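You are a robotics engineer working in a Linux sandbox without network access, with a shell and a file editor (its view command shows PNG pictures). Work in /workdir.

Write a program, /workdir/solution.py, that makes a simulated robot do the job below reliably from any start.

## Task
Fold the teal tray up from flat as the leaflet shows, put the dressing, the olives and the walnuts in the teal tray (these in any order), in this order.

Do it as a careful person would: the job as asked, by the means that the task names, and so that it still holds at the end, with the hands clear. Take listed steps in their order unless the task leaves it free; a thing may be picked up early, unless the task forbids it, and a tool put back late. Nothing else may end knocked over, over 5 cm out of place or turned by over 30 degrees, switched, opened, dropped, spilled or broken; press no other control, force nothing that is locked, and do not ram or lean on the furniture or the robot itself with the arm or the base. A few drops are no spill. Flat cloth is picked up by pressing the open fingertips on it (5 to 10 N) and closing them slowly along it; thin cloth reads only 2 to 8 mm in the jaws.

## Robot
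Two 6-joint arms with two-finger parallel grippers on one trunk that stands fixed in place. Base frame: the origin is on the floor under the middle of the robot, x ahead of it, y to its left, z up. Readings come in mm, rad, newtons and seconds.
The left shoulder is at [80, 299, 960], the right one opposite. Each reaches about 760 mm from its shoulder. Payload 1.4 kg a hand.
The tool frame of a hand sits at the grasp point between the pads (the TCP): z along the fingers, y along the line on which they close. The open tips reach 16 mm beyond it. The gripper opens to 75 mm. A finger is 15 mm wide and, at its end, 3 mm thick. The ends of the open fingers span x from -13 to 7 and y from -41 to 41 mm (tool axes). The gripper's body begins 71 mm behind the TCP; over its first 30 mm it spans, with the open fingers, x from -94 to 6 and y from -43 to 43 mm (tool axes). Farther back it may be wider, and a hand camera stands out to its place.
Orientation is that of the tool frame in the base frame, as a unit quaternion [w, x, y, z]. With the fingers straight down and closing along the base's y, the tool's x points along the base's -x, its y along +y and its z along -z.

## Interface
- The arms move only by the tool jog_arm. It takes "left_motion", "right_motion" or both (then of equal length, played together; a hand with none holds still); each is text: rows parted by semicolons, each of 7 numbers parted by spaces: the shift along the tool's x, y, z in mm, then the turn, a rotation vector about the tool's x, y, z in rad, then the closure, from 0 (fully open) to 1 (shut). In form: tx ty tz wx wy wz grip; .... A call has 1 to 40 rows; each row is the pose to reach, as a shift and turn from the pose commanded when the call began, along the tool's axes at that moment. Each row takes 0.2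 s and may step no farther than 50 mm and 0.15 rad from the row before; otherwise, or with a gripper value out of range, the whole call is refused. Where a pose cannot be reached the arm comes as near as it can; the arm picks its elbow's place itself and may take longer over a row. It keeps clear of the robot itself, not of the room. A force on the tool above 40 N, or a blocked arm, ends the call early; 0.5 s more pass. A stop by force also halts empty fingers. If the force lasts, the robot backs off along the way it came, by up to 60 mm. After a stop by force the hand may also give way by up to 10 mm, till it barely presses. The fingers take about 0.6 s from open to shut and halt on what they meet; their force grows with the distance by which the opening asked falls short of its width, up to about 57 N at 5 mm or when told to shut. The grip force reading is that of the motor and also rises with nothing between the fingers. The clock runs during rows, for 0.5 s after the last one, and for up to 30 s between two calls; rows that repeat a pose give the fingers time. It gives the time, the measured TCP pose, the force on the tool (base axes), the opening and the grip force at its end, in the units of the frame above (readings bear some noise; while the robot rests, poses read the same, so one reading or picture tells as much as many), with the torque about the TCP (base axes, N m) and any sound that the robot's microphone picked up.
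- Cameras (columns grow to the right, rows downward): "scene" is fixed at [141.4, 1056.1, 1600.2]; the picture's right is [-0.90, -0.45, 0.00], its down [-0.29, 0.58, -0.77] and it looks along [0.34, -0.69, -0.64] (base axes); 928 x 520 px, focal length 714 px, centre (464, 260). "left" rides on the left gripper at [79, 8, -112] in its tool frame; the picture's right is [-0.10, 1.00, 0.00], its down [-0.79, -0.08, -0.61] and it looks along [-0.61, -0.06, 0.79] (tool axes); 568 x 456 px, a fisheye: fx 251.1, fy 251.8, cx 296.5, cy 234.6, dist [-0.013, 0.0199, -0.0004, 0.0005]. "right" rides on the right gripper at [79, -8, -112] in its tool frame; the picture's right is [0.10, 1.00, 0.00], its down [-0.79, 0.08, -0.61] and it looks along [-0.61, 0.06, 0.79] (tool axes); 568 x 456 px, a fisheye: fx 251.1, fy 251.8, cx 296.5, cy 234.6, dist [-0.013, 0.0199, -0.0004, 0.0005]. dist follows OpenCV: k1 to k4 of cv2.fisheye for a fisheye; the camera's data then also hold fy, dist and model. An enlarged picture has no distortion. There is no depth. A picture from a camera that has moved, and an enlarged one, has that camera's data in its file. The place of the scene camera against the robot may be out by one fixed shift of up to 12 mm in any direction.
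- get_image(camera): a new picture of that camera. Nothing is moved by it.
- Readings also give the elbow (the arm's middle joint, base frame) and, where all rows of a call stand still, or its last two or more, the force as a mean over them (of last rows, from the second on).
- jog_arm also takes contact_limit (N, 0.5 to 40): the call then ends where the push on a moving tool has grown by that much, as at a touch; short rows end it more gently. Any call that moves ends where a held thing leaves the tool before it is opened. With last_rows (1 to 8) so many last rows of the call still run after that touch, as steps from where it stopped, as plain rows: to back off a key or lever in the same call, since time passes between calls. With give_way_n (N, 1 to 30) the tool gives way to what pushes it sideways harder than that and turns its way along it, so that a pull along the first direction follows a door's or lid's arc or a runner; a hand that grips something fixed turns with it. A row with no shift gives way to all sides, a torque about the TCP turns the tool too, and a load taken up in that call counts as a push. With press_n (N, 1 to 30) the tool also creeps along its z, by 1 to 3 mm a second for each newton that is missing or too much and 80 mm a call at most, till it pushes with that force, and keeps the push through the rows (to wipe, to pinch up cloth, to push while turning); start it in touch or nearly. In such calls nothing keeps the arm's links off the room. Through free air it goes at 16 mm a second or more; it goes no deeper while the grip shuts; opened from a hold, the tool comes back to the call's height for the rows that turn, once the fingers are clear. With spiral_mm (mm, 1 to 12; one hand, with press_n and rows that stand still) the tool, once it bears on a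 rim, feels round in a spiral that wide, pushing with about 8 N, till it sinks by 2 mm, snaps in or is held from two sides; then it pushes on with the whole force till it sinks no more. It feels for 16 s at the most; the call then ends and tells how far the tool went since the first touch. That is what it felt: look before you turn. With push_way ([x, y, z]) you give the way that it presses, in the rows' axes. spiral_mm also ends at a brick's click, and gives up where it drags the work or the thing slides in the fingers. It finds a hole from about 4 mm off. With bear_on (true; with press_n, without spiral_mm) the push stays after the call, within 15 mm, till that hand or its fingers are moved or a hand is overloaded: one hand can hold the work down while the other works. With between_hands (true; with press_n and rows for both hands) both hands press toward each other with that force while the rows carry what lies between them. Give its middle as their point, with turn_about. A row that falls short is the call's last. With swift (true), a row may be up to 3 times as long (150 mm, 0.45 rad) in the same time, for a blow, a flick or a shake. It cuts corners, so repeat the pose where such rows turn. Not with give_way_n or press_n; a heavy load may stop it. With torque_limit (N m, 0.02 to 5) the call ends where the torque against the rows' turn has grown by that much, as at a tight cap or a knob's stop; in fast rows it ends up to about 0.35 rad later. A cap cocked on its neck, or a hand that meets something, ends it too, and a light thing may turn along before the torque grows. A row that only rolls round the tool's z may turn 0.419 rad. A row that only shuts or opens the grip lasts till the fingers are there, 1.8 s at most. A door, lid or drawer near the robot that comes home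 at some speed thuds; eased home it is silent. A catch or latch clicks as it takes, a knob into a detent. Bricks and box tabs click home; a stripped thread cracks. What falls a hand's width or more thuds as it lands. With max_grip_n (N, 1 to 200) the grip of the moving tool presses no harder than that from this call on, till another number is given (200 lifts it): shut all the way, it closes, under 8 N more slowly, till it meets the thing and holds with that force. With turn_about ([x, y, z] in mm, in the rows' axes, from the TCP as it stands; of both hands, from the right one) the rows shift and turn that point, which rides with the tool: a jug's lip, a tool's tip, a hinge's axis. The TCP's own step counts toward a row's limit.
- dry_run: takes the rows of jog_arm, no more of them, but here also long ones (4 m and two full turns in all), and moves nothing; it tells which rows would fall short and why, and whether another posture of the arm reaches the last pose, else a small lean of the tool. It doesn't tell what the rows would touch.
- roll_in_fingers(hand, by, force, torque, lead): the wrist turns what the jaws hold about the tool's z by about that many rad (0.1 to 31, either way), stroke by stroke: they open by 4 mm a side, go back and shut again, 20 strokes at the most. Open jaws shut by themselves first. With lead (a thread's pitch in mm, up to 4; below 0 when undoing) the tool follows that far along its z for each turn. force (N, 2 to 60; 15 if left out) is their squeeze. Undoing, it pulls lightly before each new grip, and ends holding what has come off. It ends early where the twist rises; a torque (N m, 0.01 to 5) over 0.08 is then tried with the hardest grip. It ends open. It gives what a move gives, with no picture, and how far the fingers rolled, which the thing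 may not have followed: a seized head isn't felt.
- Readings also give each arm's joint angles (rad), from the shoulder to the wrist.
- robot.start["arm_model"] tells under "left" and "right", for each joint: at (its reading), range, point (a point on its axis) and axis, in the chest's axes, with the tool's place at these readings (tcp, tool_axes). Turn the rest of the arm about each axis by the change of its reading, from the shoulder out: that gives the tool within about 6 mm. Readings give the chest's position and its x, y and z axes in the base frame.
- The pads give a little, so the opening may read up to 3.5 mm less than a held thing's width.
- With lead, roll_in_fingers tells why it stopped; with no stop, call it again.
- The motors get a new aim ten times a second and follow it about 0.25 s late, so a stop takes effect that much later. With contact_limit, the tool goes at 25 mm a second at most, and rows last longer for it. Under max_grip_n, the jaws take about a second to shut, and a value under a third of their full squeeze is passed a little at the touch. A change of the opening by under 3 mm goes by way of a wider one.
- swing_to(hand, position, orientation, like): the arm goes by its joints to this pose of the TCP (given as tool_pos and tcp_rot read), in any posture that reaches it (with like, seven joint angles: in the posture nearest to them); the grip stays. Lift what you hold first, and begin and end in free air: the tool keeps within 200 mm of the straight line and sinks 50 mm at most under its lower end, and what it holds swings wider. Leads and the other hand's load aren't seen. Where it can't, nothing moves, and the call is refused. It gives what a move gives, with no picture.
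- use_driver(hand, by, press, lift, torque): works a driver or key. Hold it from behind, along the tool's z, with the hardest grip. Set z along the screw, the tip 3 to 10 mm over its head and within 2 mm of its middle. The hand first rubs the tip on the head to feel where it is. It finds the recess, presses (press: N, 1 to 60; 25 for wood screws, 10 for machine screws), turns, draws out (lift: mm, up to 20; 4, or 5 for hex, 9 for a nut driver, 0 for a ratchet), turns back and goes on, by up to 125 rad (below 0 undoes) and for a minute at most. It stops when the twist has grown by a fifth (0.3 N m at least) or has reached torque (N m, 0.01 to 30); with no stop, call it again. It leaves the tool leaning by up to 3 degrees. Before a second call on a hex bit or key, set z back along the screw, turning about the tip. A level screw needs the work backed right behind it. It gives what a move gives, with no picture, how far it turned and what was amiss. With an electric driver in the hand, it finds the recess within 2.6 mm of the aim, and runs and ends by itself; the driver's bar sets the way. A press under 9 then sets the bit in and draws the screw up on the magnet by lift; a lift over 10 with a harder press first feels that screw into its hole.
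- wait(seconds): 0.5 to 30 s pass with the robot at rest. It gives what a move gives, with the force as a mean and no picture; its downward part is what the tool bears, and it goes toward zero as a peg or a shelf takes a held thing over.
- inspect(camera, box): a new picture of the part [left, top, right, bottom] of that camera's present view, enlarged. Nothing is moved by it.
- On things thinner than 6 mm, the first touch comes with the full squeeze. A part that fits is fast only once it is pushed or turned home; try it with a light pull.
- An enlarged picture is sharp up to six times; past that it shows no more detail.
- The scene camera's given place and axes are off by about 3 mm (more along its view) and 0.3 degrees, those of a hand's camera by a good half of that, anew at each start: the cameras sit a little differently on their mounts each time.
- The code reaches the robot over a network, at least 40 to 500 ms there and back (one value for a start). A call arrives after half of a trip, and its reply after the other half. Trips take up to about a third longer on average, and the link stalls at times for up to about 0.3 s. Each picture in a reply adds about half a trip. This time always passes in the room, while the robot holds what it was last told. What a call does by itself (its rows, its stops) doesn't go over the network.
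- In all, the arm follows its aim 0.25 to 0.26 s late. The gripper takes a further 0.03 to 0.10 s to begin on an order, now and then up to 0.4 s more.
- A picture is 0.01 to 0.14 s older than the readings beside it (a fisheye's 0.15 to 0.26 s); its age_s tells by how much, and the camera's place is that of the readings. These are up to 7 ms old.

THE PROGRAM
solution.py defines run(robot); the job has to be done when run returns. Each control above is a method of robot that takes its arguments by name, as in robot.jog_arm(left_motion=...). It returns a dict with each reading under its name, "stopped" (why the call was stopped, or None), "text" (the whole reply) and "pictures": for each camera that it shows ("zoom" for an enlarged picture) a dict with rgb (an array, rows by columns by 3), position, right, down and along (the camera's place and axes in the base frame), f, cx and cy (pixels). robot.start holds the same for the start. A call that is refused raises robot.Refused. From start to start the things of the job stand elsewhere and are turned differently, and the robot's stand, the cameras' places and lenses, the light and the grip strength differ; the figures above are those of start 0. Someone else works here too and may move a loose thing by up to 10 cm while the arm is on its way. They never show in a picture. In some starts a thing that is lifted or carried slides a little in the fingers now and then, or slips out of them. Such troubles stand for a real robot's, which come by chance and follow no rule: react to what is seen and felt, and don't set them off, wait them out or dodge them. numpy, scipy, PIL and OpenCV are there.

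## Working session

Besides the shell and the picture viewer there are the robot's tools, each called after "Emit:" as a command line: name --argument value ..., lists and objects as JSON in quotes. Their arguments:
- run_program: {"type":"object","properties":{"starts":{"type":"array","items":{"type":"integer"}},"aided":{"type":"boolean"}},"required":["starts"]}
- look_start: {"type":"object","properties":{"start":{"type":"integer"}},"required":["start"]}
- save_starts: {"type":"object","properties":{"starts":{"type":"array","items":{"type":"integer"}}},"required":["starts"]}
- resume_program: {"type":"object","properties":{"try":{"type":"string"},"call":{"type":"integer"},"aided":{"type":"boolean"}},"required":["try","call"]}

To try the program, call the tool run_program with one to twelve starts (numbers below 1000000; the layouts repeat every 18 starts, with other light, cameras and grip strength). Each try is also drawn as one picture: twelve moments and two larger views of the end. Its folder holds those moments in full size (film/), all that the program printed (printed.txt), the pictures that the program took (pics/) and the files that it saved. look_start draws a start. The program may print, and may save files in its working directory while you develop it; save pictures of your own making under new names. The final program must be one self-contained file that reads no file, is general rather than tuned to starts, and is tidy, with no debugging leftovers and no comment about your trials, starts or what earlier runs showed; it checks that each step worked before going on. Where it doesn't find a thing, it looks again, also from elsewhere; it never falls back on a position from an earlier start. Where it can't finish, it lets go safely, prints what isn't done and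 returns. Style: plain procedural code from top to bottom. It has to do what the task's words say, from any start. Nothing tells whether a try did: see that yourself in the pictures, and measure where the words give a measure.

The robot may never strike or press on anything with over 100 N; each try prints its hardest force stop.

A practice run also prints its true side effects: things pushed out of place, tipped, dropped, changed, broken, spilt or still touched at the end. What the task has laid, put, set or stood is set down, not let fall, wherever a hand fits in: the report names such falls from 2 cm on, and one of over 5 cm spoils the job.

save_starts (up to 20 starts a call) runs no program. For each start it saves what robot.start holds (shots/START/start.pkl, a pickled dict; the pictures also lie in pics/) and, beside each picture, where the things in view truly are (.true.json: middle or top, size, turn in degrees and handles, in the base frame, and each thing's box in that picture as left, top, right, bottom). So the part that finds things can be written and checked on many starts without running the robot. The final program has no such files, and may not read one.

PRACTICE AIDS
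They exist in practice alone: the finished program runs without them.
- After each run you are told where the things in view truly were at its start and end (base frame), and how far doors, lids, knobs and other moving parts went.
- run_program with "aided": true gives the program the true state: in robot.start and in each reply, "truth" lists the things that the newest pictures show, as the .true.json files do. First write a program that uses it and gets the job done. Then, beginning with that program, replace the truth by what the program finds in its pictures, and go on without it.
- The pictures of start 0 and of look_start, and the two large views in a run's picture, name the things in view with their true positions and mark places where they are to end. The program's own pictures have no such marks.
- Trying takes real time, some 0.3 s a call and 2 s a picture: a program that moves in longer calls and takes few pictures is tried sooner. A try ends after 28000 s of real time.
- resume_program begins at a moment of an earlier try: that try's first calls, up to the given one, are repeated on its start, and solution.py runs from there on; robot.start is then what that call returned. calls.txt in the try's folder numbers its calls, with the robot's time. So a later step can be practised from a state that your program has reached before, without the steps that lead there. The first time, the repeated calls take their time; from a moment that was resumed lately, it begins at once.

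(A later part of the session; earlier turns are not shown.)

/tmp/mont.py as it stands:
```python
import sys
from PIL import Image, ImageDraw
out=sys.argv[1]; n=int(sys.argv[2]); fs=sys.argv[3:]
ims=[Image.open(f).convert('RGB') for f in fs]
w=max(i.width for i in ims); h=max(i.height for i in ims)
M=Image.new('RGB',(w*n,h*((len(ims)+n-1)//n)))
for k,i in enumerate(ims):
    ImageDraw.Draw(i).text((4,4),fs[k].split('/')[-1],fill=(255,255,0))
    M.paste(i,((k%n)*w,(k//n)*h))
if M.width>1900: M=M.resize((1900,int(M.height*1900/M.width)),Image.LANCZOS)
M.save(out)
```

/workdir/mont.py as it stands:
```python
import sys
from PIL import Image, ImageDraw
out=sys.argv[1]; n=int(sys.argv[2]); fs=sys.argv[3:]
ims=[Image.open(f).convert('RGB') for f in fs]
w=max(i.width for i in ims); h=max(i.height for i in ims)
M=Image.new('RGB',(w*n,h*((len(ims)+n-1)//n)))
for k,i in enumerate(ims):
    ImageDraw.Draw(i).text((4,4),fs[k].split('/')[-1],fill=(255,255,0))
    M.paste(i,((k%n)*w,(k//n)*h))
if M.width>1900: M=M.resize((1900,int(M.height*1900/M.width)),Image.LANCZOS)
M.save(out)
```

```bash
cd /workdir; cat runs/006_start2/printed.txt | cut -c1-200 | head -40; echo; cat dev/e14.py dev/e15.py | cut -c1-200; echo; cat runs/023_start17/printed.txt | cut -c1-200; echo;  cat runs/025_start2/printed.txt | cut -c1-200
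```

```text
look right 215 216 0.22 tip in tray [-79.1   0.3  33.6] tilt [ 1.9 -1.5  2.7] {}
look right 201 202 0.24 tip in tray [-69.7  -2.1   6.7] tilt [ 2.  -1.7  2.8] {}
 r tip [-67.7  -4.1   1.1] cmd [-70.  -0.  -9.] F [-4.2  5.6 23.1] gap 0.0 [417, 121, 741] -82 t0| W 0 0 | +e 0 0 o0 t? i-0 | -e 0 0 o0 t-0 i-0
look left 122 122 0.17 tip in tray [ 58.  -95.9  13.1] tilt [-1.4  0.3 -0.3] {}
 l tip [ 60.6 -93.6   2.1] cmd [ 60.6 -93.6   2.1] F [ 2.7  4.7 -0.7] gap 0.0 [417, 122, 741] -82 t0| W 0 0 | +e ? 0 o0 t-0 i-0 | -e 0 0 o0 t-0 i-0
 l tip [ 60.2 -93.5   1.2] cmd [ 60. -94.  -1.] F [0.8 1.8 4.8] gap 0.0 [417, 122, 741] -82 t0| W 0 0 | +e ? 0 o0 t-0 i-0 | -e 0 0 o0 t-0 i-0
look left 119 119 0.19 tip in tray [ 58.8 -93.2   1.5] tilt [-1.4  0.3 -0.2] {}
 l tip [ 58.1 -85.6   4.1] cmd [ 60. -68.   4.] F [ 0.2 -5.9 -1.1] gap 0.0 [416, 122, 741] -82 t0| W 0 2 | +e ? 0 o0 t-0 i-0 | -e 0 0 o0 t-0 i-0
 l tip [ 61.4 -64.5  26.2] cmd [ 60. -63.  28.] F [-0.1 -0.8 -1. ] gap 0.0 [416, 122, 741] -81 t0| W 0 1 | +e ? 0 o0 t-0 i-0 | -e 0 0 o0 t-0 i-0
 l tip [ 61.4 -64.5  26.2] cmd [ 60. -63.  28.] F [-0.1 -0.8 -1. ] gap 0.0 [416, 122, 741] -81 t0| W 0 1 | +e ? 0 o0 t-0 i-0 | -e 0 0 o0 t-0 i-0
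 l tip [ 59.7 -98.3  76.3] cmd [ 60. -98.  80.] F [-0.3  0.2 -1.7] gap 0.0 [416, 122, 741] -81 t0| W 0 1 | +e ? 0 o0 t-0 i-0 | -e 0 0 o0 t-0 i-0
look left 114 114 0.23 tip in tray [60.9 91.3 10. ] tilt [-1.4  0.4 -0.5] {}
 l tip [61.4 94.7  3.7] cmd [61.4 94.7  3.7] F [0.3 1.3 1.4] gap 0.0 [416, 123, 741] -81 t0| W 0 1 | +e 0 ? o0 t-0 i-0 | -e 0 0 o0 t-0 i-0
 l tip [60.7 94.2  1.2] cmd [60. 94. -1.] F [1.5 1.1 6.7] gap 0.0 [416, 123, 741] -81 t0| W 0 1 | +e 0 ? o0 t-0 i-0 | -e 0 0 o0 t-0 i-0
look left 102 103 0.13 tip in tray [60.8 94.6  1.8] tilt [-1.4  0.6 -0.5] {}
 l tip [61.1 77.9  3.8] cmd [60. 68.  4.] F [-0.4  1.  -1.6] gap 0.0 [423, 126, 741] -84 t0| W 0 1 | +e 0 ? o0 t-0 i-0 | -e 0 0 o0 t-0 i-0
 l tip [57.8 64.6 27.3] cmd [60. 63. 28.] F [ 0.4  2.2 -0.6] gap 0.0 [423, 126, 741] -84 t0| W 0 1 | +e 0 ? o0 t-0 i-0 | -e 0 0 o0 t-0 i-0
 l tip [57.8 64.6 27.3] cmd [60. 63. 28.] F [ 0.4  2.2 -0.6] gap 0.0 [423, 126, 741] -84 t0| W 0 1 | +e 0 ? o0 t-0 i-0 | -e 0 0 o0 t-0 i-0
 l tip [60.1 98.4 80. ] cmd [60. 98. 80.] F [-0.5 -0.5 -1.7] gap 0.0 [423, 126, 741] -84 t0| W 0 1 | +e 0 ? o0 t-0 i-0 | -e 0 0 o0 t-0 i-0
look left 154 155 0.18 tip in tray [198.5  -4.9   7.2] tilt [-1.1 -0.2 -0.1] {}
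 l tip [200.2 -24.5   3.9] cmd [200.2 -24.5   3.9] F [ 0.8 -0.2 -0.6] gap 0.0 [424, 126, 741] -84 t0| W 0 1 | +e ? 0 o0 t-0 i-0 | -e 0 0 o0 t-0 i-0
 l tip [199.7 -24.9  -0.2] cmd [199. -25.  -1.] F [1.4 1.4 3.2] gap 0.0 [424, 126, 741] -84 t0| W 0 1 | +e ? 0 o0 t-0 i-0 | -e 0 0 o0 t-0 i-0
look left 151 152 0.2 tip in tray [199.3 -24.8  -0.2] tilt [-1.1 -0.1 -0.1] {}
 l tip [193.1 -24.7   0.2] cmd [173. -25.   4.] F [ 7.7 -0.8 -0.2] gap 0.0 [424, 126, 741] -84 t0| W 0 1 | +e ? 0 o0 t0 i0 | -e 0 0 o0 t-0 i-0
 l tip [185.3 -24.6  24.9] cmd [168. -25.  28.] F [ 4.3 -2.5  1.3] gap 0.0 [424, 126, 741] -84 t0| W 0 1 | +e ? 0 o-0 t18 i18 | -e 0 0 o0 t-0 i-0
 l tip [185.3 -24.6  24.9] cmd [168. -25.  28.] F [ 4.3 -2.5  1.3] gap 0.0 [424, 126, 741] -84 t0| W 0 1 | +e ? 0 o-0 t18 i18 | -e 0 0 o0 t-0 i-0
 l tip [205.1 -21.4  77.6] cmd [203. -25.  80.] F [-0.1 -0.1 -0.8] gap 0.0 [424, 126, 741] -84 t0| W 0 1 | +e ? 0 o0 t4 i4 | -e 0 0 o0 t-0 i-0

SIDE={'left':-1,'right':1}
OFF=A([3,0,16.5])
def both(f,**kw): return go(left=f('left',-1),right=f('right',1),**kw)
def run(robot):
    init(robot)
    B=trayframe(); S.B={'left':B,'right':B}
    R=lean(180,10); W=[('wall',1),('wall',-1)]
    for h,s in SIDE.items():
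        glide(h,[at(h,0,s*130,150,R,OFF)],grip=1); arrive(h,0,s*100,30,R,off=OFF,tol=30)
    for H in(14,20,14):
        for h,s in SIDE.items(): print(arrive(h,0,s*95,5,R,free=W,off=OFF))
        both(lambda h,s:[at(h,0,s*94,0,R,OFF),push(h,0,s*94,0,R,[0,0,-4],OFF)],step=4)
        both(lambda h,s:[push(h,0,s*90,0,R,[0,-s*H*f,-4],OFF) for f in(0.3,0.6,0.9,1,1)],step=49)
        for h in SIDE: tshow(h,'squeezed',OFF)
        def arc(h,s,angs): return [push(h,0,s*(48.3+42*np.cos(np.radians(a))),42*np.sin(np.radians(a)),R,[0,-s*H,0],OFF) for a in angs]
        for angs in((4,10),(18,26),(34,42),(50,58)):
            both(lambda h,s:arc(h,s,angs),step=49)
            for h in SIDE: tshow(h,angs[-1],OFF)
        pic('left')
        both(lambda h,s:[at(h,0,s*80,36,R,OFF),at(h,0,s*100,36,R,OFF)],step=15); tshow('left','free',OFF)
        S.a.update({k:tang()[k] for k in W})
        if min(S.a[k] for k in W)>5: break
    pic('left'); pic('right')
SIDE={'left':-1,'right':1}
OFF=A([4,0,16.5])
W=[('wall',1),('wall',-1)]
def both(f,**kw): return go(left=f('left',-1),right=f('right',1),**kw)
def cs(a): return np.cos(np.radians(a)),np.sin(np.radians(a))
def squeeze():
    R={'left':lean(180,22),'right':lean(0,22)}
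    for h,s in SIDE.items():
        glide(h,[at(h,-s*30,s*110,150,R[h],OFF)],grip=1); arrive(h,0,s*100,30,R[h],off=OFF,tol=30)
    for h,s in SIDE.items(): print(arrive(h,0,s*95,5,R[h],free=W,off=OFF))
    H=20
    for k in range(3):
        p=[xf(push(h,0,s*90,0,R[h],[0,-s*H,0],OFF),OFF) for h,s in SIDE.items()]
        q=[xf(at(h,0,s*90,0,R[h],OFF),OFF) for h,s in SIDE.items()]
        n=S.B['left'][:3,1]; H*=((q[1]-q[0])@n-16)/((q[1]-q[0]-p[1]+p[0])@n)
    print('H',H,(q[1]-q[0])@n)
    both(lambda h,s:[at(h,0,s*94,0,R[h],OFF),push(h,0,s*94,0,R[h],[0,0,-4],OFF)],step=4)
    both(lambda h,s:[push(h,0,s*90,0,R[h],[0,-s*H*f,-4],OFF) for f in(0.3,0.6,0.9,1,1)],step=49)
    for h in SIDE: tshow(h,'squeezed',OFF)
    def arc(h,s,angs,f=1):
        rows=[]
        for a in angs:
            v=48+42*cs(a)[0]
            rows.append(push(h,0,s*v,42*cs(a)[1],Rx(-s*(90-v)/4.5)@R[h],[0,-s*f*H*(v-8)/82,0],OFF))
        return rows
    for angs in((4,8,12),(18,24,30),(38,46,54),(62,70,76)):
        both(lambda h,s:arc(h,s,angs),step=49,hold=1)
        for h in SIDE: tshow(h,angs[-1],OFF)
    pic('left')
    both(lambda h,s:arc(h,s,[65],0.5)+arc(h,s,[50],0.2)+[at(h,0,s*100,24,R[h],OFF)],step=20,hold=1); tshow('left','free',OFF)
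    S.a.update({k:tang()[k] for k in W})
    both(lambda h,s:[at(h,-s*10,s*100,70,R[h],OFF),at(h,-s*70,s*80,130,R[h],OFF)])
    glide('right',tip([330,-200,930],DOWN))
def run(robot):
    init(robot)
    B=trayframe(); S.B={'left':B,'right':B}
    squeeze(); look('left',W,tag='a')

[-0.2 -0.3 -0.4]
[ 0.5 -0.5 -0.9]
squeezed l tip [  0.1 -88.7   1.4] cmd [  6.7 -46.8  -1. ] F [  2.5 -12.    5.5] gap 0.0 [445, 27, 741] -35 t0| W -0 0 | +e 0 -0 o0 t-0 i? | -e 0 0 o0 t-0 i-0
squeezed r tip [-0.7 81.4  2.3] cmd [-6.9 27.4 11.9] F [ 0.1 11.2  1.9] gap 0.0 [445, 27, 741] -35 t0| W -0 0 | +e 0 -0 o0 t-0 i? | -e 0 0 o0 t-0 i-0
10 l tip [  0.3 -87.1   4.6] cmd [  5.  -46.9   9. ] F [  0.7 -11.3  -1.2] gap 0.0 [444, 26, 746] -35 t2| W 0 0 | +e 0 -0 o0 t-0 i? | -e 0 0 o0 t-0 i-0
10 r tip [-0.4 82.  10.3] cmd [-6.7 25.5 21.3] F [-1.8  7.   0.7] gap 0.0 [444, 26, 746] -35 t2| W 0 0 | +e 0 -0 o0 t-0 i? | -e 0 0 o0 t-0 i-0
26 l tip [ -1.5 -84.3  16.6] cmd [  4.8 -43.4  20.2] F [  1.  -11.1  -0.7] gap 0.0 [443, 23, 757] -36 t1| W 0 0 | +e 0 -0 o0 t-0 i? | -e 0 0 o0 t-0 i-0
26 r tip [ 0.4 83.4 21. ] cmd [-6.5 22.3 32.3] F [ 0.2 11.5 -1.2] gap 0.0 [443, 23, 757] -36 t1| W 0 0 | +e 0 -0 o0 t-0 i? | -e 0 0 o0 t-0 i-0
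42 l tip [ -2.6 -80.5  27.3] cmd [  4.6 -37.   30. ] F [ -5.2 -15.   -1.8] gap 0.0 [441, 20, 764] -37 t1| W 3 4 | +e 0 -0 o0 t-0 i? | -e 0 0 o0 t-0 i-0
42 r tip [ 1.3 85.5 30.3] cmd [-6.3 16.  41.9] F [ 0.8 13.3  1.3] gap 0.0 [441, 20, 764] -37 t1| W 3 4 | +e 0 -0 o0 t-0 i? | -e 0 0 o0 t-0 i-0
   ! ['stopped in row 2 (left hand): the arm was blocked (hand on something outside); the commanded pose is now the measured one']
58 l tip [ -5.6 -84.7  30.6] cmd [ -5.6 -84.7  30.6] F [ 0.8 -0.9 -0.1] gap 0.0 [442, 19, 741] -38 t0| W 0 1 | +e 0 0 o0 t-0 i? | -e 0 0 o-0 t0 i0
58 r tip [ 1.4 92.5 32.5] cmd [ 1.4 92.5 32.5] F [-1.5 -2.5 -0.5] gap 0.0 [442, 19, 741] -38 t0| W 0 1 | +e 0 0 o0 t-0 i? | -e 0 0 o-0 t0 i0
free l tip [  2.6 -95.1  35.6] cmd [  -0. -100.   36.] F [4.3 0.8 0.5] gap 0.0 [442, 19, 741] -38 t0| W 0 1 | +e 0 0 o0 t-0 i-0 | -e 0 0 o-0 t0 i?
[-0.1  1.4 -0.9]
[0.4 0.1 0.1]
squeezed l tip [  2.5 -85.7   1.8] cmd [ 10.  -28.1   1.5] F [ -0.4 -16.9   7.5] gap 0.0 [445, 21, 741] -37 t0| W 0 1 | +e 0 0 o0 t-0 i? | -e 0 0 o0 t0 i0
squeezed r tip [-3.6 80.7  2.7] cmd [-8.3 -0.1 22.5] F [-0.1 17.5  2.7] gap 0.0 [445, 21, 741] -37 t0| W 0 1 | +e 0 0 o0 t-0 i? | -e 0 0 o0 t0 i0
10 l tip [  1.8 -84.    5.8] cmd [  8.4 -28.3  11.5] F [  2.6 -15.4   0.4] gap 0.0 [444, 19, 742] -37 t1| W 6 4 | +e 0 0 o0 t-0 i? | -e 0 0 o0 t0 i0
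10 r tip [-3.4 81.2  9.5] cmd [-8.  -1.8 32. ] F [-0.1 15.  -0.3] gap 0.0 [444, 19, 742] -37 t1| W 6 4 | +e 0 0 o0 t-0 i? | -e 0 0 o0 t0 i0
26 l tip [  2.3 -80.4  16.6] cmd [  8.1 -24.8  22.8] F [ -0.3 -16.5  -0.6] gap 0.0 [443, 18, 741] -37 t0| W 28 19 | +e 0 0 o0 t-0 i? | -e 0 0 o0 t0 i0
26 r tip [-4.4 76.6 22.5] cmd [-7.8 -4.9 42.9] F [-0.8 15.6  3.4] gap 0.0 [443, 18, 741] -37 t0| W 28 19 | +e 0 0 o0 t-0 i? | -e 0 0 o0 t0 i0
   ! ['left hand out of reach, approached as far as the arm can: row 1 (row 1: the arm would meet the other arm; short by 4.0 mm and 0.0 rad)']
42 l tip [  2.5 -79.5  18.3] cmd [  2.5 -79.5  18.3] F [ -2.1 -16.6   1. ] gap 0.0 [443, 18, 741] -37 t0| W 43 22 | +e 0 0 o0 t-0 i? | -e 0 0 o0 t0 i0
42 r tip [-3.8 70.5 29.9] cmd [-3.8 70.5 29.9] F [-0.  14.9  9.1] gap 0.0 [443, 18, 741] -37 t0| W 43 22 | +e 0 0 o0 t-0 i? | -e 0 0 o0 t0 i0
   ! ['left hand out of reach, approached as far as the arm can: row 1 (row 1: the arm would meet the other arm; short by 12.0 mm and 0.052 rad)', 'right hand out of reach, approached as far as the ar
58 l tip [  3.5 -36.3  26.3] cmd [  3.5 -36.3  26.3] F [0.2 2.7 1.4] gap 0.0 [483, 76, 741] -54 t0| W ? 9 | +e ? 0 o0 t-0 i? | -e 0 0 o0 t0 i0
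58 r tip [-8.   8.  47.6] cmd [-8.   8.  47.6] F [0.3 1.5 1.1] gap 0.0 [483, 76, 741] -54 t0| W ? 9 | +e ? 0 o0 t-0 i? | -e 0 0 o0 t0 i0
free l tip [  5.6 -78.3  34. ] cmd [  -0. -100.   36.] F [-3.8 -0.1 -0.2] gap 0.0 [493, 87, 741] -60 t0| W ? 9 | +e ? 0 o0 t-0 i? | -e 0 0 o0 t0 i0
Traceback (most recent call last):
  File "solution.py", line 341, in run
    S.a.update({k:tang()[k] for k in W})
                  ~~~~~~^^^
KeyError: ('wall', 1)

[ 0.2 -1.1 -1.5]
[-0.3  1.   0.4]
H 20.04998251392308 179.45205796124984
squeezed l tip [ -0.6 -81.2  -2.6] cmd [14.1 -0.1 -0.1] F [  2.8 -13.8   2.8] gap 0.0 [414, 118, 741] -82 t0| W 0 0 | +e 0 -0 o0 t-0 i-0 | -e 0 -0 o0 t-0 i?
squeezed r tip [-4.1 81.2  0.9] cmd [ 9.1 15.  19.7] F [ 4.2 12.6  0.5] gap 0.0 [414, 118, 741] -82 t0| W 0 0 | +e 0 -0 o0 t-0 i-0 | -e 0 -0 o0 t-0 i?
12 l tip [ -0.8 -83.6   6.5] cmd [11.5 -3.  10.9] F [  0.1 -15.   -1. ] gap 0.0 [415, 120, 741] -84 t0| W 11 10 | +e 0 -0 o0 t-0 i-0 | -e 0 -0 o0 t0 i?
12 r tip [ 0.4 79.   9.4] cmd [12.3 12.8 32.1] F [ 1.3 14.9  0.2] gap 0.0 [415, 120, 741] -84 t0| W 11 10 | +e 0 -0 o0 t-0 i-0 | -e 0 -0 o0 t0 i?
30 l tip [  0.2 -78.7  19.2] cmd [10.7 -3.7 23.8] F [  0.2 -13.8   2.9] gap 0.0 [414, 121, 741] -84 t0| W 32 29 | +e 0 -0 o0 t-0 i-0 | -e 0 -0 o0 t0 i?
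30 r tip [ 1.9 73.9 22.4] cmd [11.2 12.8 43.3] F [ 0.8 13.4  2.9] gap 0.0 [414, 121, 741] -84 t0| W 32 29 | +e 0 -0 o0 t-0 i-0 | -e 0 -0 o0 t0 i?
54 l tip [11.1 -7.3 37.7] cmd [ 9.  -5.  37.8] F [-0.6 -3.9 -0.2] gap 0.0 [357, 119, 741] -82 t0| W 49 23 | +e 0 -0 o0 t0 i-0 | -e 0 -0 o-0 t-0 i-0
54 r tip [ 5.8 15.1 51.1] cmd [ 9.1 12.6 53.8] F [ 2.6 -3.4 -2.1] gap 0.0 [357, 119, 741] -82 t0| W 49 23 | +e 0 -0 o0 t0 i-0 | -e 0 -0 o-0 t-0 i-0
76 l tip [ 8.9 -6.3 43.9] cmd [ 7.  -6.3 45. ] F [2.2 3.7 0.5] gap 0.0 [357, 119, 741] -82 t0| W 49 23 | +e 0 -0 o0 t0 i-0 | -e 0 -0 o-0 t-0 i-0
76 r tip [ 5.8 12.  55.3] cmd [ 6.7 12.1 57.1] F [ 0.1 -0.  -0.9] gap 0.0 [357, 119, 741] -82 t0| W 49 23 | +e 0 -0 o0 t0 i-0 | -e 0 -0 o-0 t-0 i-0
free l tip [ -0.4 -98.8  23.2] cmd [   0. -100.   24.] F [1.2 1.5 0.3] gap 0.0 [357, 119, 741] -82 t0| W 49 23 | +e 0 -0 o0 t0 i-0 | -e 0 -0 o-0 t-0 i-0
look left 156 163 0.37 tip in tray [  59.4 -135.8  127.1] {('wall', 1): 51, ('wall', -1): 18}
```

```bash
cd /workdir; ls runs/028_start2 runs/028_start2/*/; cat shots/2/pics/000_left.true.json | head -c 3000
```

```text
runs/028_start2:
calls.txt
film
film.png
ov_c-1.png
ov_c1.png
pics
printed.txt
solution.py

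runs/028_start2/film/:
00_0s.png
01_5s.png
02_17s.png
03_23s.png
04_35s.png
05_41s.png
06_54s.png
07_60s.png
08_73s.png
09_80s.png
10_91s.png
11_91s.png

runs/028_start2/pics/:
000_left.json
000_left.png
000_right.json
000_right.png
000_scene.json
000_scene.png
005_left.json
005_left.png
010_right.json
010_right.png
013_left.json
013_left.png
015_left.json
015_left.png
017_left.json
017_left.png
019_right.json
019_right.png
025_left.json
025_left.png
026_right.json
026_right.png
028_left.json
028_left.png
030_left.json
030_left.png
032_left.json
032_left.png
035_right.json
035_right.png
037_right.json
037_right.png
039_right.json
039_right.png
041_right.json
041_right.png
049_left.json
049_left.png
051_left.json
051_left.png
057_left.json
057_left.png
060_left.json
060_left.png
070_left.json
070_left.png
073_left.json
073_left.png
075_left.json
075_left.png
077_left.json
077_left.png
088_left.json
088_left.png
091_left.json
091_left.png
{"time_s": 0.0, "things": [{"name": "teal tray", "centre": [413.0, 118.0, 741.0], "size": [211.0, 92.0, 2.0], "yaw": -82.0, "tilt": 0, "foot_top_z": [740.0, 742.0], "box": [245, 170, 366, 236]}, {"name": "dressing", "centre": [659.0, -130.0, 796.0], "size": [48.0, 48.0, 88.0], "yaw": -46.0, "tilt": 0, "foot_top_z": [752.0, 840.0]}, {"name": "teal tray inside", "top": [417.0, 118.0, 742.0], "size": [172.0, 66.0], "yaw": -82.0}, {"name": "olives", "centre": [667.0, -209.0, 790.0], "size": [48.0, 48.0, 76.0], "yaw": -38.0, "tilt": 0, "foot_top_z": [752.0, 828.0]}, {"name": "walnuts", "centre": [675.0, -289.0, 783.0], "size": [48.0, 48.0, 62.0], "yaw": -30.0, "tilt": 0, "foot_top_z": [752.0, 814.0]}, {"name": "teal tray front wall", "centre": [347.0, 109.0, 741.0], "moves": "turns", "axis": [-0.14, 0.99, 0.0], "pivot": [368.0, 112.0, 741.0],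 "now": -0.0, "shut_open": [90.0, 0.0], "box": [237, 148, 364, 197]}, {"name": "teal tray left front ear", "centre": [332.0, 230.0, 741.0], "handles": [[334.0, 246.0, 741.0]], "moves": "turns", "axis": [0.99, 0.14, 0.0], "pivot": [333.0, 211.0, 741.0], "now": 0.0, "shut_open": [90.0, 0.0], "box": [359, 147, 385, 171]}, {"name": "teal tray right front ear", "centre": [365.0, -12.0, 741.0], "handles": [[371.0, -27.0, 741.0]], "moves": "turns", "axis": [-0.99, -0.14, 0.0], "pivot": [361.0, 6.0, 741.0], "now": 0.0, "shut_open": [90.0, 0.0], "box": [219, 177, 246, 201]}, {"name": "teal tray left outer wall", "centre": [396.0, 244.0, 741.0], "moves": "turns", "axis": [0.99, 0.14, 0.0], "pivot": [399.0, 223.0, 741.0], "now": 0.0, "shut_open": [90.0, 0.0], "box": [363, 164, 389, 214]}, {"name": "teal tray right outer wall", "centre": [431.0, -8.0, 741.0], "moves": "turns", "axis": [-0.99, -0.14, 0.0], "pivot": [428.0, 13.0, 741.0], "now": 0.0, "shut_open": [90.0, 0.0], "box": [223, 197, 261, 241]}, {"name": "teal tray left wall top", "centre": [393.0, 267.0, 741.0], "moves": "turns", "axis": [0.99, 0.14, 0.0], "pivot": [393.0, 264.0, 741.0], "now": -0.0, "shut_open": [90.0, 0.0], "box": [386, 166, 391, 209]}, {"name": "teal tray right wall top", "centre": [434.0, -31.0, 741.0], "moves": "turns", "axis": [-0.99, -0.14, 0.0], "pivot": [434.0, -29.0, 741.0], "now": -0.0, "shut_open": [90.0, 0.0]}, {"name": "teal tray back wall", "centre": [480.0, 127.0, 741.0], "moves": "turns", "axis": [0.14, -0.99, 0.0], "pivot": [459.0, 124.0, 741.0], "now": -0.0, "shut_open": [90.0, 0.0], "box": [262, 215, 359, 251]}, {"name": "teal tray left inner wall", "centre": [390.0, 289.0, 741.0], "handles": [[388.0, 302.0, 741.0]], "moves": "turns", "axis": [0.99, 0.14, 0.0], "pivot": [393.0, 269.0, 741.0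], "now": -0.0, "shut_open": [90.0, 0.0], "box": [388, 163, 412, 210]}, {"name": "teal tray right inner wall", "centre": [437.0, -53.0, 741.0], "handles": [[439.0, -66.0, 741.0]], "moves": "turns", "axis": [-0.99, -0.14, 0.0], "pivot": [434.0, -33.0, 741.0], "now": -0.0, "shut_open": [90.0, 0.0], "box": [203, 204, 239, 240]}, {"name": "teal tray 
```

```bash
cd /workdir; cat runs/007_start2/printed.txt | cut -c1-200 | head -30; for d in runs/0*/; do echo $d $(tail -n 40 $d/solution.py | md5sum | cut -c1-6) $(wc -l < $d/printed.txt); done | head -40; cat runs/028_start2/printed.txt | cut -c1-180 | head -12;  cat runs/027_start2/printed.txt | cut -c1-180
```

```text
look left 128 128 0.13 tip in tray [ 30.4 -63.3  16.2] tilt [-1.3  0.8 -0.3] {}
 l tip [ 31.  -62.7   4.7] cmd [ 31.  -62.7   4.7] F [0.2 1.9 0.8] gap 62.0 [413, 118, 741] -82 t0| W -0 -0 | +e 0 0 o0 t-0 i-0 | -e 0 0 o0 t-0 i?
 l tip [ 31.2 -62.6   1.3] cmd [ 30. -63.  -4.] F [-3.3 -2.4 13.2] gap 62.0 [413, 118, 741] -82 t0| W -0 0 | +e 0 0 o0 t-0 i-0 | -e -0 0 o0 t-0 i?
look left 115 115 0.13 tip in tray [ 30.  -62.    1.7] tilt [-1.4  0.8 -0.1] {}
 l tip [ 30.7 -62.    0.9] cmd [ 30. -68.  -4.] F [-0.4  3.  12.9] gap 52.6 [413, 118, 741] -82 t0| W 0 0 | +e 0 0 o0 t-0 i-0 | -e 0 0 o0 t-0 i?
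look left 110 112 0.14 tip in tray [ 30.  -61.9   1.1] tilt [-1.4  0.7  0.1] {}
8 l tip [ 30.5 -61.8   4.1] cmd [ 30.  -66.8  -0.5] F [-4.4  0.9 18. ] gap 50.4 [414, 118, 741] -82 t0| W 0 0 | +e 0 0 o0 t-0 i-0 | -e 0 0 o0 t-0 i?
16 l tip [ 30.8 -61.9   7.7] cmd [ 30.  -65.6   2.8] F [-2.1  4.5 17.5] gap 48.6 [415, 119, 741] -82 t0| W 0 0 | +e 0 0 o0 t-0 i-0 | -e 0 0 o0 t-0 i?
24 l tip [ 30.9 -61.8  10.8] cmd [ 30.  -63.9   5.8] F [-3.8  6.2 18.9] gap 48.5 [416, 119, 741] -82 t0| W 0 0 | +e 0 0 o0 t-0 i-0 | -e 0 0 o0 t-0 i?
32 l tip [ 30.4 -69.   15.2] cmd [ 30.  -61.9   8.5] F [-3.3  4.  11.8] gap 47.0 [427, 121, 741] -81 t0| W 0 0 | +e 0 0 o0 t-0 i-0 | -e 0 0 o0 t-0 i?
40 l tip [ 30.2 -68.4  17.8] cmd [ 30.  -59.6  10.8] F [-0.8  2.1  8. ] gap 45.5 [428, 121, 741] -81 t0| W 0 0 | +e 0 0 o0 t-0 i-0 | -e 0 0 o0 t-0 i?
rel l tip [ 30.1 -72.5  21.8] cmd [ 30.  -63.4  14. ] F [-1.9  2.4  6.5] gap 56.2 [429, 121, 741] -81 t0| W 0 0 | +e 0 0 o0 t-0 i-0 | -e 0 0 o0 t-0 i?
back l tip [ 30.5 -82.7   3.7] cmd [ 30. -69.  -2.] F [-0.2  0.3 10.7] gap 66.0 [428, 121, 741] -81 t0| W 0 0 | +e 0 0 o0 t-0 i-0 | -e 0 0 o0 t-0 i?
50 l tip [ 29.4 -74.9   3.4] cmd [ 30. -61.  -2.] F [-0.7 -3.2 11.6] gap 49.7 [429, 122, 741] -81 t0| W 0 0 | +e 0 0 o0 t-0 i-0 | -e 0 0 o0 t-0 i?
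  open l tip [ 30.3 -84.2   3.5] cmd [ 30.  -73.5  -2. ] F [-1.5  0.  10.7] gap 74.5 [425, 121, 741] -82 t0| W 0 0 | +e 0 0 o0 t-0 i-0 | -e 0 0 o0 t-0 i?
40 l tip [ 29.  -67.8   3. ] cmd [ 30. -56.  -2.] F [-1.7 -3.4 10.2] gap 39.4 [427, 122, 741] -82 t0| W 0 0 | +e 0 0 o0 t-0 i-0 | -e 0 0 o0 t-0 i?
  open l tip [ 30.3 -76.4   3.1] cmd [ 30.  -68.5  -2. ] F [0.7 1.7 8.3] gap 65.2 [422, 121, 741] -82 t0| W 0 0 | +e 0 0 o0 t-0 i-0 | -e 0 0 o0 t-0 i?
30 l tip [ 29.  -62.8   2.8] cmd [ 30. -51.  -2.] F [-3.  -2.6  8.8] gap 30.0 [425, 121, 741] -82 t0| W 0 0 | +e 0 0 o0 t-0 i-0 | -e 0 0 o0 t-0 i?
  open l tip [ 29.9 -70.8   3.2] cmd [ 30.  -63.5  -2. ] F [0.1 1.4 8.1] gap 55.0 [420, 121, 741] -82 t0| W 0 0 | +e 0 0 o0 t-0 i-0 | -e 0 0 o0 t-0 i?
20 l tip [ 28.2 -58.7   3. ] cmd [ 30. -46.  -2.] F [-0.9 -3.5  8.9] gap 19.8 [423, 121, 741] -82 t0| W 0 0 | +e 0 0 o0 t-0 i-0 | -e 0 0 o0 t-0 i?
  open l tip [ 29.7 -67.2   2.9] cmd [ 30.  -58.5  -2. ] F [-0.3  2.1  7.6] gap 44.6 [418, 121, 741] -82 t0| W 0 0 | +e 0 0 o0 t-0 i-0 | -e 0 0 o0 t-0 i?
12 l tip [ 29.3 -51.3   2.2] cmd [ 30. -42.  -2.] F [-2.4 -2.5  7.9] gap 11.5 [419, 122, 741] -82 t0| W 0 0 | +e 0 0 o0 t-0 i-0 | -e 0 0 o0 t-0 i?
  open l tip [ 30.3 -58.5   2.2] cmd [ 30.  -54.5  -2. ] F [-1.4  3.1  8.3] gap 36.5 [414, 121, 741] -82 t0| W 0 0 | +e 0 0 o0 t-0 i-0 | -e 0 0 o0 t-0 i?
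 l tip [ 31.3 -57.9  75.5] cmd [ 30. -56.  80.] F [-0.7 -2.3  0.3] gap 39.6 [414, 121, 741] -82 t0| W 0 0 | +e 0 0 o0 t-0 i-0 | -e 0 0 o0 t-0 i?
runs/002_start12/ 182e4f 36
runs/003_start12/ 841ff5 14
runs/004_start2/ b077bf 69
runs/005_start2/ c90214 36
runs/006_start2/ 67540e 27
runs/007_start2/ 344f1c 24
runs/008_start2/ abe128 15
runs/009_start2/ 5e4707 23
runs/010_start2/ 78242a 29
runs/011_start2/ 022bf1 14
runs/012_start2/ e8b086 30
runs/013_start2/ 28a06c 61
runs/014_start2/ 1310e5 30
runs/015_start2/ 09ea2e 19
runs/016_start2/ 46f80f 19
runs/017_start2/ c5f302 18
runs/018_start2/ 09a66b 5
runs/019_start2/ 668b8a 12
runs/020_start17/ 324e54 22
runs/021_start17/ 0e6983 25
runs/022_start17/ 94558e 62
runs/022_start2/ 94558e 70
runs/023_start17/ a13775 38
runs/024_start2/ f4f497 32
runs/025_start2/ af34d7 15
runs/026_start2/ a81150 44
runs/027_start10/ 6a73bb 18
runs/027_start17/ 6a73bb 8
runs/027_start2/ 6a73bb 8
runs/028_start2/ 48d01a 44
[ 0.6 -0.2  0.6]
[-1.5  0.1 -0. ]
H 20.31425568518727 181.31483391399607
first l tip [12.8 -4.7 25.7] cmd [10.6 -3.  26.3] F [ 0.  -0.2 -1.4] gap 0.0 [399, 120, 741] -85 t0| W 3 2 | +e 0 0 o0 t-0 i-0 | -e 0 0 o0 t-0 i?
first r tip [ 9.1 14.3 43.1] cmd [11.1 12.  45.6] F [-0.2 -0.1  0. ] gap 0.0 [399, 120, 741] -85 t0| W 3 2 | +e 0 0 o0 t-0 i-0 | -e 0 0 o0 t-0 i?
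free l tip [ -1.6 -98.8   9.9] cmd [ -0. -97.   8.] F [0.9 1.9 0.4] gap 0.0 [399, 120, 741] -85 t0| W 3 2 | +e 0 0 o0 t-0 i-0 | -e 0 0 o0 t-0 i-0
look left 104 105 0.27 tip in tray [  -6.7 -113.1   14.1] {('wall', 1): 3, ('wall', -1): -1}
look right 108 109 0.1 tip in tray [-1.7 80.   9.4] {('wall', 1): 1, ('wall', -1): 2}
[ 1.2  1.  -0.6]
[ 1.6  4.6 -0.9]
30 l tip [  7.6 -25.7  21.2] cmd [  7.1 -27.3  20.9] F [ 0.5  0.2 -0.9] gap 0.0 [344, 118, 741] -85 t0| W 3 2 | +e 0 0 o0 t-0 i-0 | -e 0 0 o0 t-0 i-0
30 r tip [ 7.7 40.2 31.9] cmd [ 7.6 38.8 32.3] F [ 2.1 -0.6 -0.6] gap 0.0 [344, 118, 741] -85 t0| W 3 2 | +e 0 0 o0 t-0 i-0 | -e 0 0 o0 t-0 i-0
lean 22 N 10 H 18  [-90.1   0.3] F-15,7 [88.8  0.8] F15,6 sep 163 164 [414, 120, 745] -82 t0| W -0 0 | +e 
lean 22 N 4 H 19  [-90.3   1.3] F-16,4 [88.4  0.4] F12,2 sep 163 165 [414, 122, 747] -85 t1| W -0 0 | +e 
lean 10 N 10 H 20  [-90.   -1.5] F-13,6 [88.9 -0.4] F18,5 sep 163 165 [413, 126, 743] -87 t1| W 7 7 | +e 0
lean 22 N 16 H 19  [-90.4  -0.3] F-15,12 [88.9  0.5] F12,12 sep 164 165 [413, 127, 742] -88 t1| W 8 8 | +e 0
lean 10 N 4 H 20  [-90.4   1.3] F-13,4 [88.9 -0.5] F17,4 sep 164 166 [413, 127, 741] -88 t0| W 4 5 | +e 0
lean 22 N 10 H 19  [-90.5   0.7] F-13,11 [88.8  0.7] F15,8 sep 164 166 [413, 128, 742] -91 t1| W 7 7 | +e 0
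lean 10 N 16 H 20  [-90.5   0.8] F-12,15 [88.9 -0.4] F11,12 sep 164 166 [414, 128, 743] -91 t1| W 6 5 | +e 0
lean 22 N 4 H 19  [-90.4   1.5] F-14,6 [89.   1.3] F14,0 sep 165 166 [413, 130, 742] -92 t1| W 6 7 | +e 0
```

```bash
cd /workdir; ls runs/007_start2/pics runs/007_start2/film; cat runs/007_start2/calls.txt | cut -c1-150 | head -50
```

```text
runs/007_start2/film:
00_0s.png
01_5s.png
02_5s.png
03_11s.png
04_11s.png
05_16s.png
06_16s.png
07_22s.png
08_22s.png
09_28s.png
10_28s.png
11_32s.png

runs/007_start2/pics:
000_left.json
000_left.png
000_right.json
000_right.png
000_scene.json
000_scene.png
003_left.json
003_left.png
007_left.json
007_left.png
009_left.json
009_left.png
017_left.json
017_left.png
020_left.json
020_left.png
034_left.json
034_left.png
1 2.6 s jog_arm
2 4.1 s jog_arm
3 4.2 s get_image
4 5.3 s jog_arm
5 6.7 s jog_arm
6 6.8 s get_image
7 8.8 s jog_arm
8 8.9 s get_image
9 10.7 s jog_arm
10 12.4 s jog_arm
11 13.6 s jog_arm
12 14.8 s jog_arm
13 16.4 s jog_arm
14 16.5 s get_image
15 17.5 s jog_arm
16 20.0 s jog_arm
17 20.1 s get_image
18 21.1 s jog_arm
19 22.0 s jog_arm
20 23.0 s jog_arm
21 24.1 s jog_arm
22 25.1 s jog_arm
23 26.0 s jog_arm
24 27.0 s jog_arm
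25 28.0 s jog_arm
26 28.9 s jog_arm
27 29.9 s jog_arm
28 31.7 s jog_arm
29 31.8 s get_image
```

```bash
cd /workdir; cat runs/008_start2/printed.txt | cut -c1-200; tail -32 runs/007_start2/solution.py | cut -c1-170 | head -24; cat runs/020_start17/printed.txt | cut -c1-170; cat runs/021_start17/printed.txt | cut -c1-170
```

```text
look left 127 127 0.16 tip in tray [ 29.7 -57.7  14.4] tilt [-1.3  0.6 -0.3] {}
 l tip [ 29.7 -55.    5.3] cmd [ 29.7 -55.    5.3] F [-0.6  0.5  0.8] gap 75.0 [413, 118, 741] -82 t0| W -0 -0 | +e 0 0 o0 t-0 i-0 | -e 0 0 o0 t-0 i?
 l tip [ 30.7 -54.7   2.1] cmd [ 30.  -54.9  -1.6] F [-2.  -1.4  7.9] gap 74.8 [413, 118, 741] -82 t0| W -0 -0 | +e 0 0 o0 t-0 i-0 | -e 0 0 o0 t-0 i?
look left 110 110 0.13 tip in tray [ 29.6 -53.3   2.9] tilt [-1.4  0.8 -0.1] {}
 l tip [ 30.1 -56.7   2.2] cmd [ 30.  -54.9  -1.3] F [-0.5  3.3  7.5] gap 64.6 [413, 118, 741] -82 t0| W -0 -0 | +e 0 0 o0 t-0 i-0 | -e 0 0 o0 t-0 i?
look left 108 108 0.17 tip in tray [ 29.5 -56.8   2.2] tilt [-1.4  0.9 -0. ] {}
 l tip [ 30.1 -56.1   2.2] cmd [ 30.  -51.7  -4. ] F [-1.8  1.1 13.9] gap 57.8 [413, 118, 741] -82 t0| W -0 0 | +e 0 0 o0 t-0 i-0 | -e -0 0 o0 t0 i?
look left 112 112 0.2 tip in tray [ 30.3 -56.8   3.4] tilt [-1.4  0.9 -0.1] {}
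8 l tip [ 30.3 -56.1   5.9] cmd [ 30.  -52.7  -1.1] F [-3.3  1.8 18. ] gap 55.9 [413, 118, 741] -82 t0| W -0 0 | +e 0 0 o0 t-0 i-0 | -e -0 0 o0 t0 i?
16 l tip [ 30.2 -55.2   9.6] cmd [ 30.  -51.    2.4] F [-2.4  0.6 17. ] gap 53.4 [414, 118, 741] -82 t0| W 0 0 | +e 0 0 o0 t-0 i-0 | -e -0 0 o0 t0 i?
24 l tip [ 30.4 -54.6  12.6] cmd [ 30.  -48.8   5.6] F [-2.2  6.  17.8] gap 51.8 [415, 119, 741] -82 t0| W 0 0 | +e 0 0 o0 t-0 i-0 | -e 0 0 o0 t0 i?
32 l tip [ 29.9 -53.6  16.7] cmd [ 30.  -46.2   8.2] F [-1.9  3.  11.9] gap 50.0 [416, 119, 741] -82 t0| W 0 0 | +e 0 0 o0 t-0 i-0 | -e 0 0 o0 t0 i?
rel l tip [ 29.9 -58.2  19. ] cmd [ 30.  -50.4  10.9] F [-0.4  3.7  9.8] gap 59.8 [417, 119, 741] -82 t0| W 0 0 | +e 0 0 o0 t-0 i-0 | -e 0 0 o0 t0 i?
back l tip [ 30.8 -67.4   3. ] cmd [ 30. -65.  -2.] F [-2.8 -1.8 12.2] gap 70.0 [417, 119, 741] -82 t0| W 0 0 | +e 0 0 o0 t-0 i-0 | -e 0 0 o0 t-0 i?
 l tip [ 32.7 -69.2  76.9] cmd [ 30. -71.  80.] F [-1.  -0.7 -2.5] gap 70.1 [416, 119, 741] -82 t0| W 0 0 | +e 0 0 o0 t-0 i-0 | -e 0 0 o0 t-0 i?
    B=S.B['left']; out={}
    for x in S.truth:
        if 'now' in x:
            p=xf(inv(B),x['pivot']); n=x['name']; u,v=int(np.sign(p[0])),int(np.sign(p[1]))
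            k=('ear',u,v) if 'ear' in n else ('outer',u) if 'outer' in n else ('top',u) if 'top' in n else ('inner',u) if 'inner' in n else ('wall',v)
            out[k]=x['now']
    return out
def angles():
    a=tang(); t=thing('teal tray'); g=lambda *k:'%.0f'%a[k] if k in a else '?'
    return '%s %s t%s| W %s %s | +e %s %s o%s t%s i%s | -e %s %s o%s t%s i%s'%(*(([int(v) for v in t['centre']],int(t['yaw']),t['tilt']) if t else '???'),g('wall',1),g('w
def run(robot):
    init(robot)
    B=trayframe(); S.B={'left':B,'right':B}
    h='left'; R0=lean(180,0)
    def P(vin,z,gap,roll,u=30):
        R=Rx(-roll)@R0; sg=1 if R0[1,1]>0 else -1
        return (S.B[h]@tip([u,vin,z],R,(-2,sg*gap/2,16)),1-gap/75)
    go(left=[P(-32,70,62,0),P(-32,12,62,0)],hold=1); sync(h); look(h,tag='a')
    go(left=P(-32,5,62,0),hold=1); sync(h); tshow(h)
    go(left=P(-32,-4,62,0),step=3,hold=1); tshow(h); look(h,tag='b')
    go(left=[P(-32-(62-g),-4,g,0) for g in(60,58,56,54,52)],hold=1); tshow(h); look(h,tag='c')
    for r,g in[(8,50),(16,49),(24,48),(32,47),(40,46)]:
        go(left=P(-42,-4,g,r),turn=0.05); tshow(h,r)
    pic(h)
   ! ['left hand out of reach, approached as far as the arm can: row 16 (row 16: joint 4 at its end (1 is at the shoulder); short by 11.0 mm and 0.035 rad)']
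look right 131 131 0.11 tip in tray [-13.8  17.9  20.3] tilt [ 4.4 -2.4  0.9] {}
look right 115 115 0.11 tip in tray [-6.5 12.7  8.9] tilt [ 4.1 -2.2  1.4] {}
hold r tip [-2.4 23.9 -6.8] cmd [  5.1  86.1 -51.1] F [-0.6 -2.1 23.4] gap 0.0 [441, 24, 741] -36 t0| W 0 0 | +e 0 0 o0 t-0 i? | -e 0 0 o0 t-0 i-0
look left 86 88 0.18 tip in tray [  0.8 -97.7  16. ] tilt [ 0.9  1.7 -0.7] {}
look left 80 82 0.18 tip in tray [ -8.  -95.7   8.3] tilt [ 2.2  3.4 -0.8] {}
lift 25 2 l tip [ -7.2 -85.5  20.1] cmd [ -0. -55.  20.] F [ 0.1 -8.6 -2.4] gap 0.0 [441, 24, 741] -36 t0| W 0 14 | +e 0 0 o0 t-0 i? | -e 0 0 o0 t-0 i-0
back l tip [  -3.1 -100.6   14.6] cmd [ -0. -98.  10.] F [-1.  -1.   0.7] gap 0.0 [441, 24, 741] -36 t0| W 0 0 | +e 0 0 o0 t-0 i? | -e 0 0 o0 t-0 i-0
look left 85 86 0.15 tip in tray [  8.2 -97.    1.7] tilt [ 1.2  1.8 -0.7] {}
lift 25 1 l tip [  5.4 -82.6  18.2] cmd [  0. -55.  20.] F [-2.8 -9.8 -1.4] gap 0.0 [441, 23, 741] -36 t0| W 0 21 | +e 0 0 o0 t-0 i? | -e 0 0 o0 t-0 i-0
on l tip [  1.  -50.   22.5] cmd [  0. -45.  24.] F [-5.8 -0.2 -0.9] gap 0.0 [441, 23, 741] -36 t0| W 0 9 | +e 0 0 o0 t-0 i? | -e 0 0 o0 t-0 i-0
push 90 l tip [  0.6 -36.8  22.9] cmd [  0. -37.  26.] F [-1.9 -0.8 -0.4] gap 0.0 [441, 23, 741] -36 t0| W 0 9 | +e 0 0 o0 t-0 i? | -e 0 0 o0 t-0 i-0
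   free l tip [ -0.9 -87.6  11.5] cmd [  0. -90.  12.] F [0.5 0.  1.1] gap 0.0 [441, 23, 741] -36 t0| W 0 9 | +e 0 0 o0 t-0 i? | -e 0 0 o0 t-0 i-0
push 105 l tip [ -1.2 -27.6  28. ] cmd [  0.  -29.   30.3] F [-1.2 -1.  -0.7] gap 0.0 [441, 23, 741] -36 t0| W 0 7 | +e 0 0 o0 t-0 i? | -e 0 0 o0 t-0 i-0
   free l tip [  0.3 -89.1  10.9] cmd [  0. -90.  12.] F [-3.  -0.2 -0.5] gap 0.0 [441, 23, 741] -36 t0| W 0 7 | +e 0 0 o0 t-0 i? | -e 0 0 o0 t-0 i-0
push 120 l tip [ -0.6 -21.5  24.8] cmd [  0.  -22.2  26.5] F [6.2 0.2 0.6] gap 0.0 [441, 23, 741] -36 t0| W 0 7 | +e 0 0 o0 t-0 i? | -e 0 0 o0 t-0 i-0
   free l tip [  0.2 -88.4  10.7] cmd [  0. -90.  12.] F [-1.2 -0.5 -0.3] gap 0.0 [441, 23, 741] -36 t0| W 0 8 | +e 0 0 o0 t-0 i? | -e 0 0 o0 t-0 i-0
push 140 l tip [ -1.4 -15.3  18.3] cmd [  0.  -15.7  18.7] F [-0.1 -0.1  1.2] gap 0.0 [441, 23, 741] -36 t0| W 0 7 | +e 0 0 o0 t-0 i? | -e 0 0 o0 t-0 i-0
   free l tip [  0.3 -87.8   9.5] cmd [  0. -90.  12.] F [-1.8  0.  -0. ] gap 0.0 [441, 23, 741] -36 t0| W 0 7 | +e 0 0 o0 t-0 i? | -e 0 0 o0 t-0 i-0
push 160 l tip [ -0.9 -11.    7.3] cmd [  0.  -12.9   8.7] F [-1.7 -0.9 -0.1] gap 0.0 [441, 23, 741] -36 t0| W 0 7 | +e 0 0 o0 t-0 i-0 | -e 0 0 o0 t-0 i?
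   free l tip [ -0.8 -86.6  10.7] cmd [  0. -90.  12.] F [-0.8 -0.2  0.6] gap 0.0 [441, 23, 741] -36 t0| W 0 7 | +e 0 0 o0 t-0 i? | -e 0 0 o0 t-0 i-0
wait l tip [  1.3 -87.3  11.7] cmd [  0. -90.  15.] F [-1.4 -1.  -0.2] gap 0.0 [441, 23, 741] -36 t0| W 0 7 | +e 0 0 o0 t-0 i? | -e 0 0 o0 t-0 i-0
look left 76 76 0.14 tip in tray [  6.2 -89.6   5.4] tilt [-0.5  0.2 -0.4] {('wall', -1): 12}
look left 67 74 0.4 tip in tray [ -6.6 -92.1   6.7] tilt [ 4.4  3.5 -1. ] {('wall', -1): 27}
   ! ["left hand out of reach, approached as far as the arm can: row 2 (row 2: the arm can't take that pose from this posture; short by 4.0 mm and 0.035 rad)"]
 l tip [ -6.8 -93.    8.1] cmd [ -6.8 -93.    8.1] F [-0.9 -0.5  1.3] gap 0.0 [441, 23, 741] -36 t0| W 0 7 | +e 0 0 o0 t-0 i? | -e 0 0 o0 t-0 i-0
look left 83 84 0.24 tip in tray [ -0.1 -98.5   8.4] tilt [ 1.4  1.9 -1. ] {('wall', -1): 13}
lift l tip [-10.9 -86.5  13.1] cmd [ -0.  -57.6   6. ] F [ 3.4 -7.9  7.9] gap 0.0 [441, 23, 741] -36 t0| W 0 4 | +e 0 0 o0 t-0 i? | -e 0 0 o0 t-0 i-0
look left 69 71 0.18 tip in tray [  0.1 -91.    6.5] tilt [-0.4  0.6 -0.9] {('wall', -1): 3}
lift l tip [ 14.3 -83.2  13.2] cmd [  0.  -55.2  12. ] F [ -2.6 -10.    0.1] gap 0.0 [441, 23, 741] -36 t0| W 0 28 | +e 0 0 o0 t-0 i? | -e 0 0 o0 t-0 i-0
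look left 70 70 0.24 tip in tray [  1.1 -85.2  16.5] tilt [ 1.3  1.3 -0.9] {('wall', -1): 29}
lift l tip [ -1.2 -85.7  18.5] cmd [  0.  -52.8  18. ] F [ 5.4 -7.   0.2] gap 0.0 [441, 23, 741] -36 t0| W 0 27 | +e 0 0 o0 t-0 i? | -e 0 0 o0 t-0 i-0
look left 67 68 0.19 tip in tray [ -0.6 -87.7  17.1] tilt [ 0.9  2.2 -1. ] {('wall', -1): 26}
lift l tip [  3.6 -77.4  27.1] cmd [  0.  -50.4  24. ] F [-4.6 -9.1  4.5] gap 0.0 [441, 23, 741] -36 t0| W 0 50 | +e 0 0 o0 t-0 i? | -e 0 0 o0 t-0 i-0
look left 65 72 0.42 tip in tray [ -0.5 -76.8  30.7] tilt [ 1.3  1.  -0.4] {('wall', -1): 48}
on l tip [  0.2 -78.2  27.1] cmd [ -0. -40.  21.] F [  0.1 -11.9   7.6] gap 0.0 [441, 23, 741] -36 t0| W 0 46 | +e 0 0 o0 t-0 i? | -e 0 0 o0 t-0 i-0
push 90 l tip [  0.7 -75.3  30.3] cmd [ -0. -37.  26.] F [ -1.7 -10.4   6.9] gap 0.0 [441, 23, 741] -36 t0| W 0 51 | +e 0 0 o0 t-0 i? | -e 0 0 o0 t-0 i-0
   free l tip [  1.9 -91.9  10.5] cmd [ -0. -90.  12.] F [ 2.8 -0.4  0.3] gap 0.0 [441, 23, 741] -36 t0| W 0 24 | +e 0 0 o0 t-0 i? | -e 0 0 o0 t-0 i-0
push 105 l tip [  2.8 -40.8  30.9] cmd [ -0.  -29.   30.3] F [ 5.4 -3.3  2.2] gap 0.0 [441, 23, 741] -36 t0| W 0 111 | +e 0 0 o0 t-0 i? | -e 0 0 o0 t-0 i-0
   free l tip [  3.1 -91.   11. ] cmd [ -0. -90.  12.] F [7.  0.8 1. ] gap 0.0 [441, 23, 741] -36 t0| W 0 56 | +e 0 0 o0 t-0 i? | -e 0 0 o0 t-0 i-0
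push 120 l tip [  1.5 -33.4  25.7] cmd [ -0.  -22.2  26.5] F [-5.2 -3.4  0.3] gap 0.0 [441, 23, 741] -36 t0| W 0 128 | +e 0 0 o0 t-0 i-0 | -e 0 0 o0 t-0 i?
   free l tip [  2.1 -91.7  10.3] cmd [ -0. -90.  12.] F [6.2 1.1 0.2] gap 0.0 [441, 23, 741] -36 t0| W 0 66 | +e 0 0 o0 t-0 i? | -e 0 0 o0 t-0 i-0
push 140 l tip [  2.4 -26.3  21.9] cmd [  0.  -15.7  18.7] F [-2.8 -3.5  5.1] gap 0.0 [441, 23, 741] -36 t0| W 0 141 | +e 0 -6 o0 t-0 i-0 | -e 0 -6 o0 t-0 i?
   free l tip [  3.6 -91.5  10.8] cmd [ -0. -90.  12.] F [ 3.5  1.  -0.5] gap 0.0 [441, 23, 741] -36 t0| W 0 76 | +e 0 -1 o0 t-0 i? | -e 0 -1 o0 t-0 i-0
push 160 l tip [  2.9 -23.   17.9] cmd [ -0.  -12.9   8.7] F [ 0.7 -2.8 11.3] gap 0.0 [441, 23, 741] -36 t0| W 0 148 | +e 0 -23 o0 t-0 i-0 | -e 0 -23 o0 t-0 i?
   free l tip [  3.4 -89.9  11.6] cmd [ -0. -90.  12.] F [ 3.5 -0.   0.1] gap 0.0 [441, 23, 741] -36 t0| W 0 84 | +e 0 -12 o0 t-0 i? | -e 0 -12 o0 t-0 i-0
wait l tip [  2.5 -89.4  14.2] cmd [ -0. -90.  15.] F [ 0.2  0.2 -0.3] gap 0.0 [441, 23, 741] -36 t0| W 0 83 | +e 0 -12 o0 t-0 i? | -e 0 -12 o0 t-0 i-0
```

```bash
cd /workdir; python3 mont.py /tmp/m.png 2 runs/008_start2/pics/00[79]_left.png runs/008_start2/pics/01[57]_left.png; ls runs/008_start2/pics | head -30
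```

```text
000_left.json
000_left.png
000_right.json
000_right.png
000_scene.json
000_scene.png
003_left.json
003_left.png
007_left.json
007_left.png
009_left.json
009_left.png
012_left.json
012_left.png
018_left.json
018_left.png
021_left.json
021_left.png
023_left.json
023_left.pngTraceback (most recent call last):
  File "/workdir/mont.py", line 4, in <module>
    ims=[Image.open(f).convert('RGB') for f in fs]
         ~~~~~~~~~~^^^
    fp = builtins.open(filename, "rb")
FileNotFoundError: [Errno 2] No such file or directory: 'runs/008_start2/pics/01[57]_left.png'
```

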